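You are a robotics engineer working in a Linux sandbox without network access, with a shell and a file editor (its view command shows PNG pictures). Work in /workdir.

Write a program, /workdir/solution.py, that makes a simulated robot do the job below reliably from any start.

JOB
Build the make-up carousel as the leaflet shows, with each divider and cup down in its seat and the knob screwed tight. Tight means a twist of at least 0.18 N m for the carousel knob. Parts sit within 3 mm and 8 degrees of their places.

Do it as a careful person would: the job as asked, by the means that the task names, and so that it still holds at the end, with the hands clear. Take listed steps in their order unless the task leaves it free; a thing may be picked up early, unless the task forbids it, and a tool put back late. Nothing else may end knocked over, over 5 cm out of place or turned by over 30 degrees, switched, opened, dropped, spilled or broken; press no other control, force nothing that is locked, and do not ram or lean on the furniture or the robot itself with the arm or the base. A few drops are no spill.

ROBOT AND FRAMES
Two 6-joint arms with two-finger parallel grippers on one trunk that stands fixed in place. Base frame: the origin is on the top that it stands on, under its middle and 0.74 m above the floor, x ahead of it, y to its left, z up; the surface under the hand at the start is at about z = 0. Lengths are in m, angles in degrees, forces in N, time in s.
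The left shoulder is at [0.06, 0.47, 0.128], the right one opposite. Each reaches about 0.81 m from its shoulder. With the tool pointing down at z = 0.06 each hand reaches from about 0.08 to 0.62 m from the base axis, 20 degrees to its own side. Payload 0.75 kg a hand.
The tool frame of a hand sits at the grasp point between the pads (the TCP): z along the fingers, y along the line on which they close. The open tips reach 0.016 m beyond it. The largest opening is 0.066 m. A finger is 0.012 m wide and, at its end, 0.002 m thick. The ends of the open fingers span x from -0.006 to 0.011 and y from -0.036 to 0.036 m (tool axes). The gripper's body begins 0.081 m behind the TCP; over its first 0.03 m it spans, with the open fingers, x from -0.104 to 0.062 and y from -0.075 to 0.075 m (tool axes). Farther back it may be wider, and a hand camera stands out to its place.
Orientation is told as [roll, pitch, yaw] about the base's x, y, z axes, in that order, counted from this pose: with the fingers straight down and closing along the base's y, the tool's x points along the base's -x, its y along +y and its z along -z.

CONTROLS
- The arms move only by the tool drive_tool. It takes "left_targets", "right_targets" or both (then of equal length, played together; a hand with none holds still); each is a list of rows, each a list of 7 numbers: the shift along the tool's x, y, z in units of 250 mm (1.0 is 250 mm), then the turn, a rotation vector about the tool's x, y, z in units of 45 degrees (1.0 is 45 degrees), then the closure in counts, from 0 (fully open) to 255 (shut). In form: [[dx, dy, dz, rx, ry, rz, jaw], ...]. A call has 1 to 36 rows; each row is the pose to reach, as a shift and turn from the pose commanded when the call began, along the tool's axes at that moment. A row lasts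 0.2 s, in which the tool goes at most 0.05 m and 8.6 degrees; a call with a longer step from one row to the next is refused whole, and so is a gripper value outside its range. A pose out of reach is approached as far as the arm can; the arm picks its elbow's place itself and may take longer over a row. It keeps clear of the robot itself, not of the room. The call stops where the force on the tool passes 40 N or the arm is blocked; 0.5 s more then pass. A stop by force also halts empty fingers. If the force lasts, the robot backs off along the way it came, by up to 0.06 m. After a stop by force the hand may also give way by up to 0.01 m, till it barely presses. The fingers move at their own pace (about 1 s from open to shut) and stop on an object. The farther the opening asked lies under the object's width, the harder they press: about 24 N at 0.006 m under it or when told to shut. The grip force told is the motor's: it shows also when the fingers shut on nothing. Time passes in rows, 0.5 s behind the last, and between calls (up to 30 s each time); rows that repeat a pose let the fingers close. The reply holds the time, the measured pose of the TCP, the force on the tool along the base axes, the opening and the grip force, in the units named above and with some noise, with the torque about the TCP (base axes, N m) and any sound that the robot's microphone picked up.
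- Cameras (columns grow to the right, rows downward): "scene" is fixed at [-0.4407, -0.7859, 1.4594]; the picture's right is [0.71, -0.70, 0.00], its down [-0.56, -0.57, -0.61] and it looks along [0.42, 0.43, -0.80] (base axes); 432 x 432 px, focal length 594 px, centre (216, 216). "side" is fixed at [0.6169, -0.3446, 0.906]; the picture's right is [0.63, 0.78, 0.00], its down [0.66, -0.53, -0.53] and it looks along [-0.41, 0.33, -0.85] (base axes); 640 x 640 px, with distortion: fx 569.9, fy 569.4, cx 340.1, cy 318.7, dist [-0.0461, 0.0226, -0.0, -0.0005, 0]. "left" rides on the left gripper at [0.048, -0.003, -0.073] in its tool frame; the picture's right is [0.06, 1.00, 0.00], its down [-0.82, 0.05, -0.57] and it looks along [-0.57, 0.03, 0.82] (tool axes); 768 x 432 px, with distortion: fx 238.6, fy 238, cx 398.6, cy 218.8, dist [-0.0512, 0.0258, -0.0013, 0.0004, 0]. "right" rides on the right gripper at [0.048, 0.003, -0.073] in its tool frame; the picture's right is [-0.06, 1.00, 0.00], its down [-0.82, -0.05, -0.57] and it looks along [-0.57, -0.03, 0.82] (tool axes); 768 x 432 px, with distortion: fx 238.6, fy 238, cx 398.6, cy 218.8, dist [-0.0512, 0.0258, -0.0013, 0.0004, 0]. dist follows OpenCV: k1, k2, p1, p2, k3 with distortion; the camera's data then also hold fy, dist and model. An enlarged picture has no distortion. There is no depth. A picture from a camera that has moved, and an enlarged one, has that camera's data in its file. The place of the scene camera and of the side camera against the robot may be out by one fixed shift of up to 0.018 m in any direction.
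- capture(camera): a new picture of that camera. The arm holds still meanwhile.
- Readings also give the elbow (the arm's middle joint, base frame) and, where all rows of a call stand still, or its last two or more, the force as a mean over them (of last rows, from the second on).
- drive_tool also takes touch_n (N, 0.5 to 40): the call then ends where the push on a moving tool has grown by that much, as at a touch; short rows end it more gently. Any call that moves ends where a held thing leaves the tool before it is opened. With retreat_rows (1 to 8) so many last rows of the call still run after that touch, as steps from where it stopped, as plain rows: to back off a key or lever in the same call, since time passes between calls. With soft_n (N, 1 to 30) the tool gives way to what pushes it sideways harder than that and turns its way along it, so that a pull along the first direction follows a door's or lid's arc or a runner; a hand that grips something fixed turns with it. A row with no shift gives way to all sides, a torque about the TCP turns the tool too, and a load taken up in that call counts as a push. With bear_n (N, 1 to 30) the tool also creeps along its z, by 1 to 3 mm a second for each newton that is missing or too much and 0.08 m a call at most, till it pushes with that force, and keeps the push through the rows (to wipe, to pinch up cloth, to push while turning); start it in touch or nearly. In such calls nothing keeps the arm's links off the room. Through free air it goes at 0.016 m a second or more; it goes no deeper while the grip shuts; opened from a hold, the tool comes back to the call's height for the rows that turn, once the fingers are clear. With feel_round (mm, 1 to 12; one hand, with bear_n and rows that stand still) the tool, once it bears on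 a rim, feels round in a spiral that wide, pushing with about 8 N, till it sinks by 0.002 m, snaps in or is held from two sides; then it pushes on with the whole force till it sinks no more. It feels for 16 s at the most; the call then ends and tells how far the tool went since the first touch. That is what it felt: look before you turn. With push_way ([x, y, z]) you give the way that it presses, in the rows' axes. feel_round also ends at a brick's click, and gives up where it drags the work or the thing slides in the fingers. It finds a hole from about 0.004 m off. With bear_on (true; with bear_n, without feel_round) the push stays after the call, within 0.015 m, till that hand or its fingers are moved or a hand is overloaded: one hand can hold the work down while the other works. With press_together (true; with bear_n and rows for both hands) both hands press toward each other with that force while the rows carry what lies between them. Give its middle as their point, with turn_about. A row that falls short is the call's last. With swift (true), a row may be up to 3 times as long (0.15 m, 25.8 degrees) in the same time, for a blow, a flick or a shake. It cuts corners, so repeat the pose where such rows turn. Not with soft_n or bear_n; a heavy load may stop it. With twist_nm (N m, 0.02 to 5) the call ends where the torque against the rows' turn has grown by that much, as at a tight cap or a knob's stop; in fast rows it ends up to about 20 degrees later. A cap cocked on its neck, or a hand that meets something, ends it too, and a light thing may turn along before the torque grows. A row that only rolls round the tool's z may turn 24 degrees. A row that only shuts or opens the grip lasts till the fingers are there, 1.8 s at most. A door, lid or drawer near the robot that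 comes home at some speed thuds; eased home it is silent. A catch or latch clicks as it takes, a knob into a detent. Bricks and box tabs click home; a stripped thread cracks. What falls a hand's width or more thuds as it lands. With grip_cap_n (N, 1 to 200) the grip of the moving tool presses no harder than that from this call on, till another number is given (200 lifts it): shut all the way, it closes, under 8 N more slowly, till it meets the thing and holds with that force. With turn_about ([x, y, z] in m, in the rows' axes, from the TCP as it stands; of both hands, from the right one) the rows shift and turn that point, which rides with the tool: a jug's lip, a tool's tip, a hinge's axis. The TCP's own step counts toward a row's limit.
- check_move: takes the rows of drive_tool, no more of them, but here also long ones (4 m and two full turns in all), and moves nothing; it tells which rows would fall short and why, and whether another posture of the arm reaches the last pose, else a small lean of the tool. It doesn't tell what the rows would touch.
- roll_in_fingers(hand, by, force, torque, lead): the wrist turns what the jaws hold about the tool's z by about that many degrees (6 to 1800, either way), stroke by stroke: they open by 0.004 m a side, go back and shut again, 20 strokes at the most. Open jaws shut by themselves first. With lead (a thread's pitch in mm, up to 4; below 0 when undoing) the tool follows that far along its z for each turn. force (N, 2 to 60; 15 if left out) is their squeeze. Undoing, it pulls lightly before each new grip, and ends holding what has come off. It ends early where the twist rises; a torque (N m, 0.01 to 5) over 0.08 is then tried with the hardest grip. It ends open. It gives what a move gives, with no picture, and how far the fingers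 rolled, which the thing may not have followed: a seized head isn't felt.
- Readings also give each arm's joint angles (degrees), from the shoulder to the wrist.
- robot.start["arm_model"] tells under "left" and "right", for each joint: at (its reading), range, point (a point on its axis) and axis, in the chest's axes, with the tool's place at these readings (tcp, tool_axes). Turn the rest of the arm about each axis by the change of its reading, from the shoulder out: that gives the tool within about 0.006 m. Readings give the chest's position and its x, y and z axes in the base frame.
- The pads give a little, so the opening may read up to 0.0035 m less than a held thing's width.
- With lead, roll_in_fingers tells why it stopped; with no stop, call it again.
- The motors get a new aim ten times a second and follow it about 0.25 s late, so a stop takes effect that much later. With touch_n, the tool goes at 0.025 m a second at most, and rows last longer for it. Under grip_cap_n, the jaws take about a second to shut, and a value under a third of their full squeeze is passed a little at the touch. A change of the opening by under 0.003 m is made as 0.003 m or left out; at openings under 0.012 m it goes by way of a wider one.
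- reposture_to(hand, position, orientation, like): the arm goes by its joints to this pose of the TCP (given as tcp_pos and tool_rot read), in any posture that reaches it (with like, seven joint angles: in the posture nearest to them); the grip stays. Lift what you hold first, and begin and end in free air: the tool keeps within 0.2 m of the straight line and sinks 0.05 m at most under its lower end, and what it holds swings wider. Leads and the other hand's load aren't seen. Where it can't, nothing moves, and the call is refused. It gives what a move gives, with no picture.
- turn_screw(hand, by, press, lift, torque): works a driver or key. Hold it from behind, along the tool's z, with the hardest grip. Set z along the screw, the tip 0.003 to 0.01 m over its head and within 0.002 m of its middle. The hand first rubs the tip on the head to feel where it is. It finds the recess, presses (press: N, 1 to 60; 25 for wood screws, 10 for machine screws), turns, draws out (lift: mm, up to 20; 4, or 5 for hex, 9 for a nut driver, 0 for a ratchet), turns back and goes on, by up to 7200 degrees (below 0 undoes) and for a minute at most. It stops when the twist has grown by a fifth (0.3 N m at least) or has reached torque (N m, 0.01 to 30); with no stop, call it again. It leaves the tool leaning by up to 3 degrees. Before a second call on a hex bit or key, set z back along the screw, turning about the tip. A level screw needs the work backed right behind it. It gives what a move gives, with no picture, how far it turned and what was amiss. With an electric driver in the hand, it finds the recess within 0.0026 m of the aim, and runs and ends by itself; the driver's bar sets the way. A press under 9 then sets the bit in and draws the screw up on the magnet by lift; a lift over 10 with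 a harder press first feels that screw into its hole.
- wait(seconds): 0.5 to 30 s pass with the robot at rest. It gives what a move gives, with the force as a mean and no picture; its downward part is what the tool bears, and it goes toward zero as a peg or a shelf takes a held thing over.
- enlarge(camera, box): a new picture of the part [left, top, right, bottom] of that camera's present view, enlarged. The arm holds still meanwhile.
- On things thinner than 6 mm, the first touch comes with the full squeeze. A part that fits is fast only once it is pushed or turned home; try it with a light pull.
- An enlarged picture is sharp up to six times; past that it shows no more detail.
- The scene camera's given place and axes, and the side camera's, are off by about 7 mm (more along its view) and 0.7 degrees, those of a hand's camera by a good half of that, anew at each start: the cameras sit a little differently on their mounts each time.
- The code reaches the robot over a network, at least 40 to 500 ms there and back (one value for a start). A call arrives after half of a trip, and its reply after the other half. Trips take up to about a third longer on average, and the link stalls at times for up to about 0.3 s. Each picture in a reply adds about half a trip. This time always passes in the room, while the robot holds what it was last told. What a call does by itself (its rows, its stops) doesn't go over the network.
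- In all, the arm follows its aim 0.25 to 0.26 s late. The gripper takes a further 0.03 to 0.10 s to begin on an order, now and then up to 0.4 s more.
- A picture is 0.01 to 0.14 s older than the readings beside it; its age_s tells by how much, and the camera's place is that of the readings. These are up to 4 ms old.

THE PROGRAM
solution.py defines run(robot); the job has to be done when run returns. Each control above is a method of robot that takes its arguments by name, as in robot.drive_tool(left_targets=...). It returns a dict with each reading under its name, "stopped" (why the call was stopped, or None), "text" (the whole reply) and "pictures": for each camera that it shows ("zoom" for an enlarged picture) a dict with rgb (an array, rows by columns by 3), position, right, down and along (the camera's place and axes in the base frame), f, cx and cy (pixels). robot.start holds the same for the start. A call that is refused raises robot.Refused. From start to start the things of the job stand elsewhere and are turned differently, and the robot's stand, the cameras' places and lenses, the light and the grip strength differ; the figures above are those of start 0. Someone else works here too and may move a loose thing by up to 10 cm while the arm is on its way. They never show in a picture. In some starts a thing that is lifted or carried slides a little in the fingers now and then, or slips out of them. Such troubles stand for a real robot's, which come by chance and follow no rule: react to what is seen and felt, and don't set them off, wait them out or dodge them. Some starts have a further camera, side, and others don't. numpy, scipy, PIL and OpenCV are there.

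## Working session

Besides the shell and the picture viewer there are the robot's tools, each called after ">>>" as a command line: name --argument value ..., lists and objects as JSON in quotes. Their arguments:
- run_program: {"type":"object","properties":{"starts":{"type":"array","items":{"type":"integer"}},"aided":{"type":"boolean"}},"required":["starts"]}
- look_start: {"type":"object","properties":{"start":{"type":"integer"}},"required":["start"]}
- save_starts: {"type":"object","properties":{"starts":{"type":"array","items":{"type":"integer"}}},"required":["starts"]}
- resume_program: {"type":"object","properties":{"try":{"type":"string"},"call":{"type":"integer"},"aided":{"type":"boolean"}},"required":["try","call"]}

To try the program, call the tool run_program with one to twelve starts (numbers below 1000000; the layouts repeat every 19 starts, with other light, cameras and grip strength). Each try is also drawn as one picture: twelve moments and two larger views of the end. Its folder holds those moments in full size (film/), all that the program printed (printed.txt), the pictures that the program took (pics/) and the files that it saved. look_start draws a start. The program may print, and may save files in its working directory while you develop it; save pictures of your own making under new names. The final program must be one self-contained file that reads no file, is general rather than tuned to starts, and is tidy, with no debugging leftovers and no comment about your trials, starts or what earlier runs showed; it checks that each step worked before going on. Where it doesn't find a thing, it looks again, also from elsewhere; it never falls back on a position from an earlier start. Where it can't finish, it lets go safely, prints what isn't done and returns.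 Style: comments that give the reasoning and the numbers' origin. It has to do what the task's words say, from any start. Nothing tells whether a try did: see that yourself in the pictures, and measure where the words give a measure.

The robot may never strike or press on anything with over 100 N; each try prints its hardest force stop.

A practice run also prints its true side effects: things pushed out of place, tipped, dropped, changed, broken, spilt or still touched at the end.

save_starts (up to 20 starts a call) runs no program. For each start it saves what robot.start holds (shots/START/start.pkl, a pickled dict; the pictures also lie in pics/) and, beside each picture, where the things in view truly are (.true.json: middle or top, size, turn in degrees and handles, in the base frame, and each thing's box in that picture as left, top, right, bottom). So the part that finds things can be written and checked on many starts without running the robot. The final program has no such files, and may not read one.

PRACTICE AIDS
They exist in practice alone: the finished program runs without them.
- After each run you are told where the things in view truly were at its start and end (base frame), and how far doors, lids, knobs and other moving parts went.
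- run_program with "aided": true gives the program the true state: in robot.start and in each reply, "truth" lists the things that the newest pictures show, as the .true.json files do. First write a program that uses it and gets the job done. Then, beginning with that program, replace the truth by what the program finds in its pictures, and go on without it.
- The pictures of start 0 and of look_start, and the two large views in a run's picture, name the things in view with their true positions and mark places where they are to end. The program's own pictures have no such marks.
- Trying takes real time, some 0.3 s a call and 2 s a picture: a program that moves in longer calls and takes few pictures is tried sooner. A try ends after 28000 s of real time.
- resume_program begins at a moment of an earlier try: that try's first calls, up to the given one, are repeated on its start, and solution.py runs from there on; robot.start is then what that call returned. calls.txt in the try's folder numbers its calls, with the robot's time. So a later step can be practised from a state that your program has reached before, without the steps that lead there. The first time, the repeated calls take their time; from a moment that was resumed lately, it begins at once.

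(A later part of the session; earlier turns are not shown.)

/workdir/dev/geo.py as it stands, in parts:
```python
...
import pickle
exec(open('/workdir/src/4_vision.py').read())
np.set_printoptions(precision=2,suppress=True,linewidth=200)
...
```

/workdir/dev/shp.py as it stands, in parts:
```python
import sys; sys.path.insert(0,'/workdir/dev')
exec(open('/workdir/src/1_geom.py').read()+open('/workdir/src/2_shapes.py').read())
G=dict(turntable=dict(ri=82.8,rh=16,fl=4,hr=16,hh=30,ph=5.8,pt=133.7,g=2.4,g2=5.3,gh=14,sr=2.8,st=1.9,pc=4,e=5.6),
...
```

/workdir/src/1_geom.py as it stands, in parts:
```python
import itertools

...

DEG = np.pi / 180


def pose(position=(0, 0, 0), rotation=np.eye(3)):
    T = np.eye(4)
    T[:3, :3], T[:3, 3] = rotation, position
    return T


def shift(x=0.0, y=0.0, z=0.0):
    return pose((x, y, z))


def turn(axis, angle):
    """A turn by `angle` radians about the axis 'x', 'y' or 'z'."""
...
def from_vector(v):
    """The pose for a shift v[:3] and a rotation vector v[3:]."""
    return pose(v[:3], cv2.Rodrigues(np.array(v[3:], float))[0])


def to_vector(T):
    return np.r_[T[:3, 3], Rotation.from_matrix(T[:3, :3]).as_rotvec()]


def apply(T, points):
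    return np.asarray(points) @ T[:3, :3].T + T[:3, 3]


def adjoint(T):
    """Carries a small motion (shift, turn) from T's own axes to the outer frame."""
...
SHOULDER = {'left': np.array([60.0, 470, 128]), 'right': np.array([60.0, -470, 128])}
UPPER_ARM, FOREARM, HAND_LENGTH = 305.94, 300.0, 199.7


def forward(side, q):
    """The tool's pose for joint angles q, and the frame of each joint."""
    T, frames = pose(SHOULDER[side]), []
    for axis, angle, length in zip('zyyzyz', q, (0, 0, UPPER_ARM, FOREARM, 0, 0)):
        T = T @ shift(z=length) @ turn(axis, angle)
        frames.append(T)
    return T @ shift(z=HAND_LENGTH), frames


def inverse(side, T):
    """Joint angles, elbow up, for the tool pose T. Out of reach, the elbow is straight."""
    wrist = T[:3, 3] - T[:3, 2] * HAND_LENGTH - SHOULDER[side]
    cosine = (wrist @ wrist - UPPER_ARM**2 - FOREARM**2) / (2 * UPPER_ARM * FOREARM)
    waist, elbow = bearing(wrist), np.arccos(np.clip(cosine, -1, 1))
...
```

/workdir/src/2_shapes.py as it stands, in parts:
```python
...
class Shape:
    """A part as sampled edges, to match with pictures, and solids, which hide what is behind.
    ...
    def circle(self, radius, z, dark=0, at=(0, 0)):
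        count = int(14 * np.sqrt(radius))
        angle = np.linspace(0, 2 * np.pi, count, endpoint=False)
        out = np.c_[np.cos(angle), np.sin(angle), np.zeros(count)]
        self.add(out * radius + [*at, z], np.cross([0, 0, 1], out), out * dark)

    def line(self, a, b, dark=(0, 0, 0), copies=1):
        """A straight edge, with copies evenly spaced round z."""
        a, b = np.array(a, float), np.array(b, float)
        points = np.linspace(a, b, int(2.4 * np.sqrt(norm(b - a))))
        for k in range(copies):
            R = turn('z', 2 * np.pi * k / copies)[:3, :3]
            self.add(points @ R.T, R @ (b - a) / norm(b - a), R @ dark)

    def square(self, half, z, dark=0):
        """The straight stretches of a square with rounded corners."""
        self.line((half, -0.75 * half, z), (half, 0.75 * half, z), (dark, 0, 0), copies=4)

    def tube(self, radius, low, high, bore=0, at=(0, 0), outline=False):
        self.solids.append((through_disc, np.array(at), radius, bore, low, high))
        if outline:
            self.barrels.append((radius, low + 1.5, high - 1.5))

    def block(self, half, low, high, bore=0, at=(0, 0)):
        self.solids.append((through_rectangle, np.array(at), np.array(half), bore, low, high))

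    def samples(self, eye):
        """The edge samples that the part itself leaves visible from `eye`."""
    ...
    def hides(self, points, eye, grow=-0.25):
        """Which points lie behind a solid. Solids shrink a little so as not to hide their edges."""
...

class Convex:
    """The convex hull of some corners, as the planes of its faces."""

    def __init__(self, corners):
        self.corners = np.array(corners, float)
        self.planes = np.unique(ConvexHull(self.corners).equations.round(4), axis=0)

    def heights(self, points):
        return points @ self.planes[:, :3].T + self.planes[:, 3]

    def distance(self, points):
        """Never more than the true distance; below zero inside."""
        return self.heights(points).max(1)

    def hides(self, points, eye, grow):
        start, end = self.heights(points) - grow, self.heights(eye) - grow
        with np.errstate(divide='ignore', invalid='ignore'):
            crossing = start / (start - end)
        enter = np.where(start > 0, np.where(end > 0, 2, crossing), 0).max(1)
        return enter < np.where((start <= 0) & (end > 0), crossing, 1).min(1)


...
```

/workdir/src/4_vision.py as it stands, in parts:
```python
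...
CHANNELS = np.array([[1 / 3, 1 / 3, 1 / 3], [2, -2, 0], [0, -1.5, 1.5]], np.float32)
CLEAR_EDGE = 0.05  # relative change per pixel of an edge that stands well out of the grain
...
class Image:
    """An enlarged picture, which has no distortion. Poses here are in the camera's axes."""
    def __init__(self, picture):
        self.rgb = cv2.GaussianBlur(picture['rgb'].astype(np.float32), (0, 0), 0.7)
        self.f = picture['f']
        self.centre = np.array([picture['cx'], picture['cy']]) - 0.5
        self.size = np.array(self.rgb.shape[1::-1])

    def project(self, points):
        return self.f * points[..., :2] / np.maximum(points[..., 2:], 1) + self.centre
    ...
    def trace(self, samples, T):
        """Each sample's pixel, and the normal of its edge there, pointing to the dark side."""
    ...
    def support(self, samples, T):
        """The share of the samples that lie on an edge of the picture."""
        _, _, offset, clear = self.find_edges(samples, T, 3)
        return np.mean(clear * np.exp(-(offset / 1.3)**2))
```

```bash
cd /workdir/src
python3 - <<'E'
s=open('1_geom.py').read()
s=s.replace('''def forward(side, q):
    """The tool's pose for joint angles q, and the frame of each joint."""
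    T, frames = pose(SHOULDER[side]), []
    for axis, angle, length in zip('zyyzyz', q, (0, 0, UPPER_ARM, FOREARM, 0, 0)):
        T = T @ shift(z=length) @ turn(axis, angle)
        frames.append(T)
    return T @ shift(z=HAND_LENGTH), frames


def inverse(side, T):
    """Joint angles, elbow up, for the tool pose T. Out of reach, the elbow is straight."""
    wrist = T[:3, 3] - T[:3, 2] * HAND_LENGTH - SHOULDER[side]
''','''def joint_frames(q):
    """The frame of each joint, from the shoulder, for the joint angles q."""
    T, frames = np.eye(4), []
    for axis, angle, length in zip(JOINT_AXES, q, (0, 0, UPPER_ARM, FOREARM, 0, 0)):
        link = turn(axis, angle)
        link[2, 3] = length
        T = T @ link
        frames.append(T)
    return frames


def forward(q):
    """The tool's pose, from the shoulder."""
    return joint_frames(q)[-1] @ shift(z=HAND_LENGTH)


def inverse(T):
    """Joint angles, elbow up, for the tool pose T. Out of reach, the elbow is straight."""
    wrist = T[:3, 3] - T[:3, 2] * HAND_LENGTH
''').replace("305.94, 300.0, 199.7\n","305.94, 300.0, 199.7\nJOINT_AXES = 'zyyzyz'\n")
s=s.replace('''    T = np.eye(4)
    T[:3, :3], T[:3, 3] = rotation, position
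    return T


def shift(x=0.0, y=0.0, z=0.0):
    return pose((x, y, z))
''','''    T = IDENTITY.copy()
    T[:3, :3], T[:3, 3] = rotation, position
    return T


def shift(x=0.0, y=0.0, z=0.0):
    return pose((x, y, z))
''').replace("DEG = np.pi / 180\n","DEG = np.pi / 180\nIDENTITY = np.eye(4)\n").replace("[axis]\n    T = np.eye(4)","[axis]\n    T = IDENTITY.copy()").replace("T, frames = np.eye(4), []","T, frames = IDENTITY, []")
open('1_geom.py','w').write(s)

s=open('2_shapes.py').read()
parts='''# The parts' measures are taken from enlarged pictures. Chamfered rims show 0.6 mm under the top.

def foot_shape():
    shape = Shape('cream', 68, 51, 0)
    shape.circle(68, 0)
    shape.circle(66.2, 12, dark=1)
    shape.tube(66.2, 0, 12)
    shape.tube(6, 12, 50.5, outline=True)  # the pin
    shape.circle(4, 51)
    return shape


def ring_shape():
    shape = Shape('dark', 21, 9, 0)
    for radius, z in (21, 0), (21, 9), (7.5, 9), (6.5, 8):
        shape.circle(radius, z)
    shape.tube(21, 0, 9, bore=7.5)
    shape.tube(21, 0, 8, bore=6.5)
    return shape


def tray_shape(radius, rim, height):
    """The floor and the rim, 2 mm wide, of the turntable, the cup tray and the dish."""
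    shape = Shape('pink', radius, height, 4)
    shape.circle(radius, rim, dark=1)
    shape.circle(radius - 2.05, rim, dark=-1)
    shape.circle(radius, 0.3)
    shape.circle(radius - 2.05, FLOOR)
    shape.tube(radius, 0, rim, bore=radius - 2.05)
    shape.tube(radius, 0, FLOOR)
    return shape


def turntable_shape():
    shape = tray_shape(85, 15.4, 146)
    shape.circle(15.9, 29.4, dark=1)
    shape.tube(15.9, 13, 29.4, outline=True)
    for side in 1, -1:  # the rails of the four slots
        shape.line((19, side * 2.47, 13.6), (79, side * 2.47, 13.6), (0, -side, 0), copies=4)
        shape.line((19, side * 5.26, 13.6), (79, side * 5.26, 13.6), (0, side, 0), copies=4)
        shape.block((83, 1.4), 0, 13.6, at=(0, side * 3.87))
        shape.block((1.4, 83), 0, 13.6, at=(side * 3.87, 0))
    for low in 33, 81:  # the post
        shape.line((5.8, 5.8, low), (5.8, 5.8, low + 46), copies=4)
    shape.square(4.5, 133, dark=1)
    shape.block((5.8, 5.8), 0, 131.5)
    shape.tube(2.95, 133, 146, outline=True)  # the stud
    shape.circle(2, 146)
    return shape


def with_hub(shape):
    """Adds the square hub of the cup tray and the dish."""
    shape.square(11.05, shape.height, dark=1)
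    shape.square(6.25, shape.height, dark=-1)
    shape.line((10.5, 10.5, 5), (10.5, 10.5, shape.height - 1), copies=4)
    shape.block((10.5, 10.5), 0, shape.height, bore=6.25)
    return shape


def cup_tray_shape():
    shape = with_hub(tray_shape(74, 11.4, 20))
    for seat in itertools.product((SEAT, -SEAT), repeat=2):
        shape.circle(19.05, 12.6, dark=1, at=seat)
        shape.circle(16.6, 12.6, dark=-1, at=seat)
        shape.tube(19.05, 0, 12.6, bore=16.6, at=seat)
    return shape


def sleeve_shape():
    shape = Shape('cream', 15, 34, 4)
    for half, z in (11, 34), (7.3, 34), (6.3, 33), (11, 0), (7.3, 0), (6.3, 1):
        shape.square(half, z)
    shape.line((10.5, 10.5, 2), (10.5, 10.5, 32), copies=4)
    shape.block((10.5, 10.5), 0, 34, bore=7.3)
    shape.block((10.5, 10.5), 1, 33, bore=6.3)
    return shape


def divider_shape():
    shape = Shape('cream', 31.5, 58, 2)
    for side in 1, -1:
        shape.line((side * 31.4, 1.9, 6), (side * 31.4, 1.9, 52), copies=2)
    for z in 0.2, 57.8:
        shape.line((-25, 1.9, z), (25, 1.9, z), copies=2)
    shape.block((31.4, 1.9), 0.2, 57.8)
    return shape


def cup_shape():
    shape = Shape('green', 16, 46, 0)
    shape.circle(16, 46, dark=1)
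    shape.circle(14.4, 46, dark=-1)
    shape.circle(16, 1)
    shape.circle(14.4, FLOOR)
    shape.tube(16, 1, 46, bore=14.4, outline=True)
    shape.tube(15, 1, FLOOR)
    return shape


def knob_shape():
    shape = Shape('gold', 15, 31, 0)
    for radius, z in (10.4, 0), (10.4, 14.5), (15, 17.1), (15, 28.2):
        shape.circle(radius, z)
    shape.tube(10.4, 0, 16, outline=True)
    shape.tube(15, 17.1, 28.2, outline=True)
    shape.tube(10, 28, 30)  # the dome
    return shape


FLOOR = 3.0             # thickness of the trays' floors
SEAT = 50 / np.sqrt(2)  # the cups' seats lie 50 mm out, on the hub's diagonals
SHAPES = {'foot': foot_shape(), 'ring': ring_shape(), 'turntable': turntable_shape(),
          'sleeve': sleeve_shape(), 'divider': divider_shape(), 'cup tray': cup_tray_shape(),
          'cup': cup_shape(), 'dish': with_hub(tray_shape(28, 9.4, 16)), 'knob': knob_shape()}


class Convex:'''
s=s.replace('class Convex:',parts)
open('2_shapes.py','w').write(s)
E
cat > 3_filter.py <<'E'

# ---------------------------------------------------------------------------
# What is where: one Kalman filter over the arms' errors and all parts' poses
# ---------------------------------------------------------------------------

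class Scene:
    """Holds the frames, six unknowns each, and their joint covariance."""

    def __init__(self):
        self.frames, self.parts, self.arms = [], [], []
        self.covariance = np.zeros((0, 0))

    def enlist(self, frame):
        self.frames.append(frame)
        self.covariance = np.pad(self.covariance, (0, 6))
        return slice(len(self.covariance) - 6, len(self.covariance))

    def known(self, but=()):
        return [part for part in self.parts if part.T is not None and part not in but]

    def relative(self, frame, other):
        """The pose of `other` in `frame`, and how the unknowns move it, in its own axes."""
        (A, moves_a), (B, moves_b) = frame.locate(), other.locate()
        return inv(A) @ B, adjoint(inv(B)) @ (moves_b - moves_a)

    def expect(self, camera, part):
        T, H = self.relative(camera, part)
        return T, H @ self.covariance @ H.T

    def update(self, camera, part, T, A, b, limit=np.inf):
        """Takes in the equations A x = b of a fit at T, unless they surprise beyond `limit`."""
        expected, H = self.relative(camera, part)
        PH = self.covariance @ H.T
        damping = inv(np.eye(6) + A @ H @ PH)
        push = damping @ (b + A @ to_vector(inv(expected) @ T))
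        if push @ H @ PH @ push > limit:
            return False
        step = PH @ push
        self.covariance -= PH @ damping @ A @ PH.T
        self.covariance = (self.covariance + self.covariance.T) / 2
        for frame in self.frames:
            if frame.T is not None:
                frame.nudge(step[frame.slots])
        return True


class Frame:
    """A pose T in a parent frame (None for the room), with its uncertainty in the scene."""

    def __init__(self, scene, parent, T, sigma):
        self.scene, self.slots = scene, scene.enlist(self)
        self.reset(parent, T, sigma)

    def reset(self, parent, T, sigma):
        """Forgets what was known of this frame."""
        self.parent, self.T, self.sigma = parent, T, sigma
        self.scene.covariance[self.slots] = self.scene.covariance[:, self.slots] = 0
        self.loosen(sigma)

    def loosen(self, sigma):
        self.scene.covariance[self.slots, self.slots] += np.diag(sigma**2)

    def nudge(self, step):
        self.T = self.T @ from_vector(step)

    def place(self):
        """The pose in the room."""
        return self.T if self.parent is None else self.parent.place() @ self.T

    def locate(self):
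        """The pose in the room, and the small motion that each unknown gives it."""
        if self.parent is None:
            T, moves = self.T, np.zeros((6, len(self.scene.covariance)))
        else:
            T, moves = self.parent.locate()
            T = T @ self.T
        moves[:, self.slots] = adjoint(T)
        return T, moves


class Joints(Frame):
    """The arm from shoulder to tool. Its unknowns are the offsets of the six joints' readings."""

    def __init__(self, scene, base, sigma):
        super().__init__(scene, base, IDENTITY, sigma)
        self.offsets = self.q = np.zeros(6)

    def set(self, q):
        self.q, self.T = q, forward(q + self.offsets)

    def nudge(self, step):
        self.offsets = self.offsets + step
        self.set(self.q)

    def locate(self):
        base, moves = self.parent.locate()
        frames = joint_frames(self.q + self.offsets)
        moves[:, self.slots] = np.transpose([adjoint(base @ T)[:, 3 + 'xyz'.index(axis)]
                                             for T, axis in zip(frames, JOINT_AXES)])
        return base @ self.T, moves


class Part(Frame):
    """A part of the carousel. Its parent is the room, a tool, or the part that it sits on."""

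    def __init__(self, scene, kind):
        super().__init__(scene, None, None, np.zeros(6))
        self.kind, self.shape = kind, SHAPES[kind]
        scene.parts.append(self)

    def middle(self):
        return apply(self.place(), self.shape.middle)

    def hand_over(self, parent, sigma):
        """Keeps the part where it is, but ties it to another parent."""
        self.reset(parent, inv(parent.place()) @ self.place() if parent else self.place(), sigma)

E
cat >> 4_vision.py <<'E'
    @functools.cached_property
    def directions(self):
        """For eight directions of the normal: how clear an edge of that direction is, per pixel."""
        level = cv2.blur(self.rgb, (9, 9)) + 12
        dx, dy = ((cv2.Sobel(self.rgb, -1, *order, scale=1 / 8) / level) @ CHANNELS.T
                  for order in ((1, 0), (0, 1)))
        cos2, sin2 = (cv2.GaussianBlur(v.sum(2), (0, 0), 1) for v in (dx**2 - dy**2, 2 * dx * dy))
        energy = np.hypot(cos2, sin2) + 1e-9
        clear = np.clip(np.sqrt(energy) / CLEAR_EDGE - 0.3, 0, 1)
        return [clear * np.maximum((cos2 * np.cos(a) + sin2 * np.sin(a)) / energy, 0)**2
                for a in np.arange(8, dtype=np.float32) * np.float32(np.pi / 4)]

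    def coarse(self, cell):
        """The same in cells of so many pixels, which forgives an edge for being a cell off."""
        if cell not in self.cells:
            kernel = np.ones((cell + 1, cell + 1))
            self.cells[cell] = np.array([
                cv2.GaussianBlur(cv2.dilate(layer, kernel)[::cell, ::cell], (0, 0), 0.6)
                for layer in self.directions])
        return self.cells[cell]

    def slide(self, samples, T, cell, reach):
        """Shifts the samples' outline by up to `reach` px: the best match, and the pose for it."""
        layers = self.coarse(cell)
        pixels, normals = self.trace(samples[::1 + len(samples) // 150], T)
        layer = np.round(np.arctan2(normals[:, 1], normals[:, 0]) * 8 / np.pi).astype(int) % 8
        steps = np.arange(-int(reach / cell + 1), int(reach / cell + 1) + 1)
        columns, rows = (np.clip(np.round(pixels[:, k, None] / cell).astype(int) + steps,
                                 0, layers.shape[2 - k] - 1) for k in (0, 1))
        match = layers[layer[:, None, None], rows[:, :, None], columns[:, None, :]].mean(0)
        row, column = np.unravel_index(match.argmax(), match.shape)
        depth = apply(T, samples[:, 0].mean(0))[2]
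        return match[row, column], shift(*steps[[column, row]] * cell * depth / self.f) @ T

E
sed -i 's/^import itertools/import functools\nimport itertools/' 1_geom.py
python3 - <<'E'
s=open('/workdir/src/4_vision.py').read()
s=s.replace("self.size = np.array(self.rgb.shape[1::-1])\n","self.size = np.array(self.rgb.shape[1::-1])\n        self.cells = {}\n").replace("(offset / 1.3)**2))\n\n    @f","(offset / 1.3)**2))\n\n    @f")
open('/workdir/src/4_vision.py','w').write(s)
E
cat > ../dev/t11.py <<'E'
# colour statistics of the parts in the close-ups
exec(''.join(open('/workdir/src/'+f).read() for f in('1_geom.py','2_shapes.py','3_filter.py','4_vision.py')))
import pickle
np.set_printoptions(precision=2,suppress=True,linewidth=200)
N={'turntable tray':'turntable','carousel foot':'foot','cup tray':'cup tray','glide ring':'ring','carousel divider':'divider','carousel sleeve':'sleeve','ring dish':'dish','carousel knob':'knob','brush cup':'cup'}
V,_=pickle.load(open('V4.pkl','rb'))
can=np.full((900,1500,3),255,np.uint8); col=dict(pink=(255,0,255),green=(0,160,0),gold=(0,140,255),cream=(255,200,0),dark=(0,0,0))
for j,s in enumerate((2,6,9)):
    P=pickle.load(open(f'/workdir/runs/007_start{s}/pics.pkl','rb'))[1]
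    for (ss,i),(T,_) in V.items():
        if ss!=s: continue
        h,t,z,r=P[i]; sh=SHAPES[N[t['name']]]; im=Image(z); u=np.mgrid[5:760:12,5:425:12].reshape(2,-1).T
        far=apply(inv(T),np.c_[(u-im.centre)/im.f,np.ones(len(u))]*600); m=sh.hides(far,inv(T)[:3,3],-1)
        c=np.log(im.rgb[u[:,1],u[:,0]]+6); xy=np.c_[c[:,0]-c[:,1],c[:,2]-c[:,1]]
        for (a,b),mm,cc in zip(xy,m,c):
            p=int(j*500+230+a*220),int((h=='right')*450+110-b*220)
            if mm: cv2.circle(can,p,1,col[sh.colour],-1)
            elif cc.mean()>3.6 and 0<=p[1]<900 and can[p[1],p[0]].min()==255: can[p[1],p[0]]=(170,170,170)
    for k in(0,1): cv2.line(can,(j*500+230,k*450),(j*500+230,k*450+440),(0,0,255)); cv2.line(can,(j*500,k*450+110),(j*500+490,k*450+110),(0,0,255))
cv2.imwrite('../pics/o.png',can)
E
cd ../dev; python3 t11.py
```

```text
(no output)
```

View /workdir/pics/o.png

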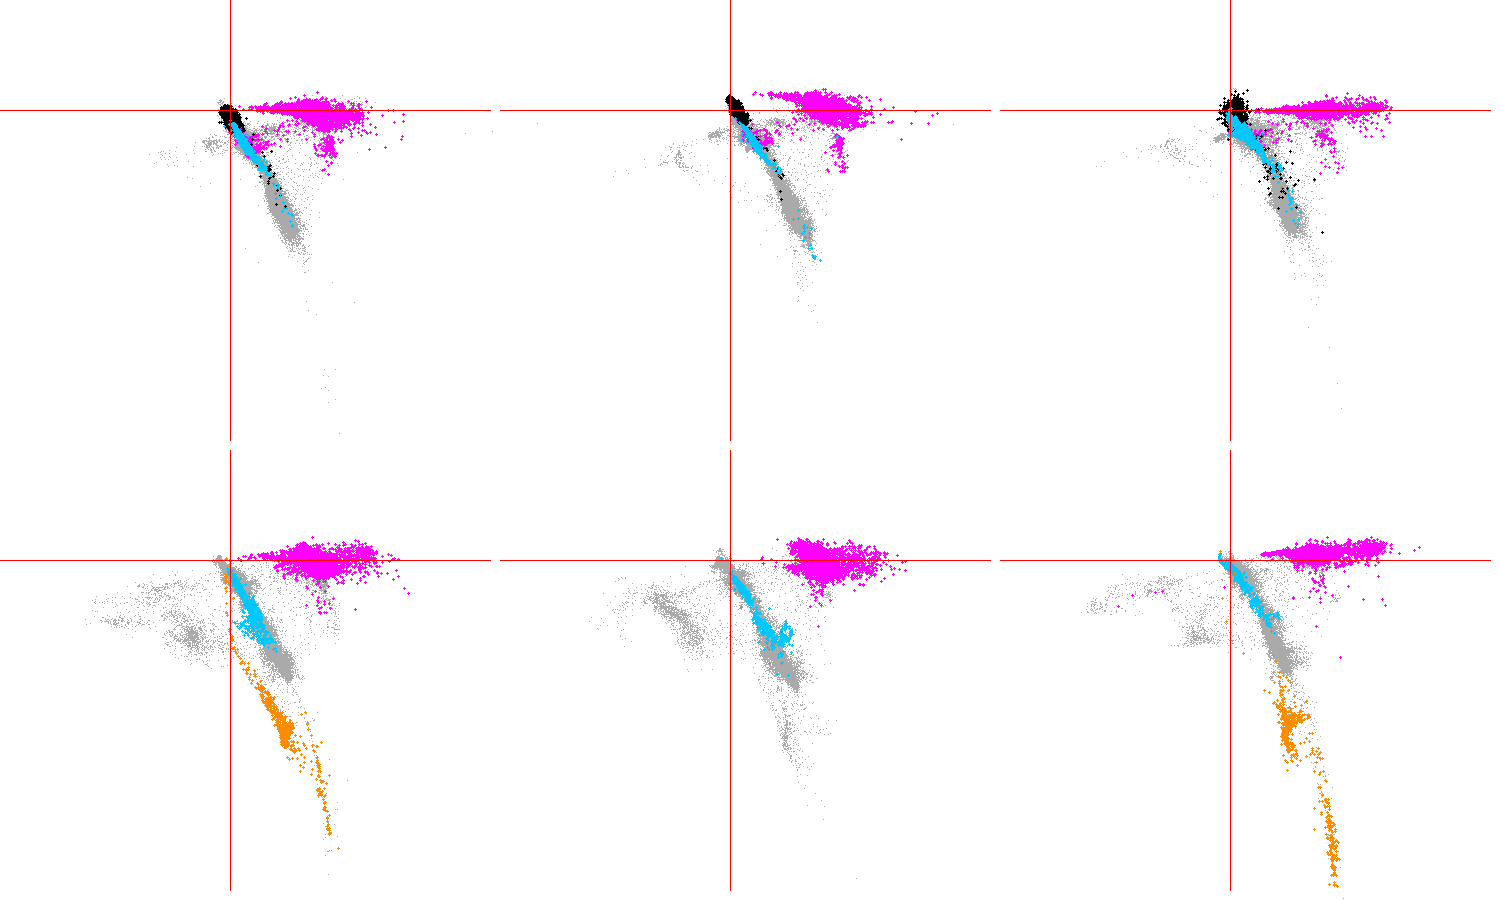

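```bash
cd /workdir; python3 - <<'E'
import pickle,json,glob,numpy as np
L=[];R=[]
for s in range(19):
    d=pickle.load(open(f'shots/{s}/start.pkl','rb')); L.append(d['left_tcp_pos']+d['left_tool_rot']); R.append(d['right_tcp_pos']+d['right_tool_rot'])
    th={}
    for f in glob.glob(f'shots/{s}/pics/*.true.json'):
        for t in json.load(open(f))['things']: th[(t['name'],tuple(t['centre']))]=t
    print(s,[(t['name'][:4],t['centre'][:2],t['tilt'],t['foot_top_z'][0]) for k,t in sorted(th.items()) if t['name'] in('turntable tray','cup tray','carousel foot')])
print(np.min(L,0),np.max(L,0),np.min(R,0),np.max(R,0))
m=d['arm_model']['left']; print([(j['range']) for j in (m['joints'] if 'joints' in m else m)] if True else '')
E
```

```text
0 [('caro', [0.33, 0.024], 0, 0.0), ('cup ', [0.408, -0.257], 0, 0.006), ('turn', [0.391, 0.27], 0, 0.006)]
1 [('caro', [0.255, 0.072], 0, 0.0), ('cup ', [0.408, -0.207], 0, 0.006), ('turn', [0.395, 0.351], 0, 0.006)]
2 [('caro', [0.252, 0.037], 0, 0.0), ('cup ', [0.358, -0.257], 0, 0.006), ('turn', [0.347, 0.265], 0, 0.006)]
3 [('caro', [0.257, 0.038], 0, 0.0), ('cup ', [0.349, -0.249], 0, 0.006), ('turn', [0.358, 0.288], 0, 0.006)]
4 [('caro', [0.343, 0.031], 0, 0.0), ('cup ', [0.362, -0.253], 0, 0.006), ('turn', [0.358, 0.246], 0, 0.006)]
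5 [('caro', [0.322, 0.08], 0, 0.0), ('cup ', [0.408, -0.207], 0, 0.006), ('turn', [0.392, 0.309], 0, 0.006)]
6 [('caro', [0.315, -0.017], 0, 0.0), ('cup ', [0.408, -0.307], 0, 0.006), ('turn', [0.397, 0.215], 0, 0.006)]
7 [('caro', [0.324, -0.019], 0, 0.0), ('cup ', [0.408, -0.307], 0, 0.006), ('turn', [0.385, 0.161], 0, 0.006)]
8 [('caro', [0.258, 0.036], 0, 0.0), ('cup ', [0.358, -0.257], 0, 0.006), ('turn', [0.331, 0.314], 0, 0.006)]
9 [('caro', [0.322, 0.03], 0, 0.0), ('cup ', [0.408, -0.257], 0, 0.006), ('turn', [0.377, 0.267], 0, 0.006)]
10 [('caro', [0.323, -0.013], 0, 0.0), ('cup ', [0.408, -0.307], 0, 0.006), ('turn', [0.397, 0.168], 0, 0.006)]
11 [('caro', [0.226, 0.046], 0, 0.0), ('cup ', [0.353, -0.246], 0, 0.006), ('turn', [0.361, 0.243], 0, 0.006)]
12 [('caro', [0.335, 0.076], 0, 0.0), ('cup ', [0.408, -0.207], 0, 0.006), ('turn', [0.397, 0.319], 0, 0.006)]
13 [('caro', [0.376, -0.027], 0, 0.0), ('cup ', [0.408, -0.307], 0, 0.006), ('turn', [0.397, 0.215], 0, 0.006)]
14 [('caro', [0.307, -0.032], 0, 0.0), ('cup ', [0.408, -0.307], 0, 0.006), ('turn', [0.383, 0.16], 0, 0.006)]
15 [('caro', [0.32, 0.068], 0, 0.0), ('cup ', [0.408, -0.207], 0, 0.006), ('turn', [0.406, 0.28], 0, 0.006)]
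16 [('caro', [0.294, -0.012], 0, 0.0), ('cup ', [0.408, -0.307], 0, 0.006), ('turn', [0.393, 0.213], 0, 0.006)]
17 [('caro', [0.277, 0.035], 0, 0.0), ('cup ', [0.358, -0.257], 0, 0.006), ('turn', [0.359, 0.238], 0, 0.006)]
18 [('caro', [0.274, 0.032], 0, 0.0), ('cup ', [0.358, -0.257], 0, 0.006), ('turn', [0.345, 0.234], 0, 0.006)]
[ 0.2861  0.1042  0.2121  0.3     0.5    -0.4   ] [ 0.3617  0.3855  0.3293  0.8     0.7    -0.1   ] [ 0.2757 -0.1937  0.2113 -0.9     0.4     0.2   ] [ 0.3694 -0.0041  0.2604 -0.6     0.7     0.5   ]Traceback (most recent call last):
  File "<stdin>", line 10, in <module>
TypeError: string indices must be integers, not 'str'
```

```bash
cd /workdir; python3 - <<'E'
import pickle
d=pickle.load(open(f'shots/0/start.pkl','rb')); m=d['arm_model']['left']; print(str(m)[:1200])
E
```

```text
{'at': [51.45, 14.77, 0.0, 64.65, 0.1, 101.51, 51.15], 'range': [[-175.0, 175.0], [-104.0, 70.0], [0.0, 0.0], [2.0, 178.0], [-175.0, 175.0], [-105.0, 126.0], [-175.0, 175.0]], 'point': [[0.06, 0.47, -0.048], [0.06, 0.47, 0.0], [0.06, 0.47, 0.0], [0.1436, 0.3651, 0.2749], [0.2661, 0.2114, 0.3116], [0.3274, 0.1345, 0.33], [0.3262, 0.1357, 0.2253]], 'axis': [[0.0, 0.0, -1.0], [0.782, 0.6232, 0.0], [0.0, 0.0, 0.0], [0.782, 0.6232, 0.0], [-0.6127, 0.7687, -0.1835], [0.7822, 0.623, -0.0017], [0.0115, -0.0117, 0.9999]], 'slides': [False, False, False, False, False, False, False], 'tcp': [0.3252, 0.1369, 0.1303], 'tool_axes': [[-0.9999, 0.0046, 0.0107], [0.0047, 0.9999, 0.0117], [-0.0107, 0.0117, -0.9999]]}
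```

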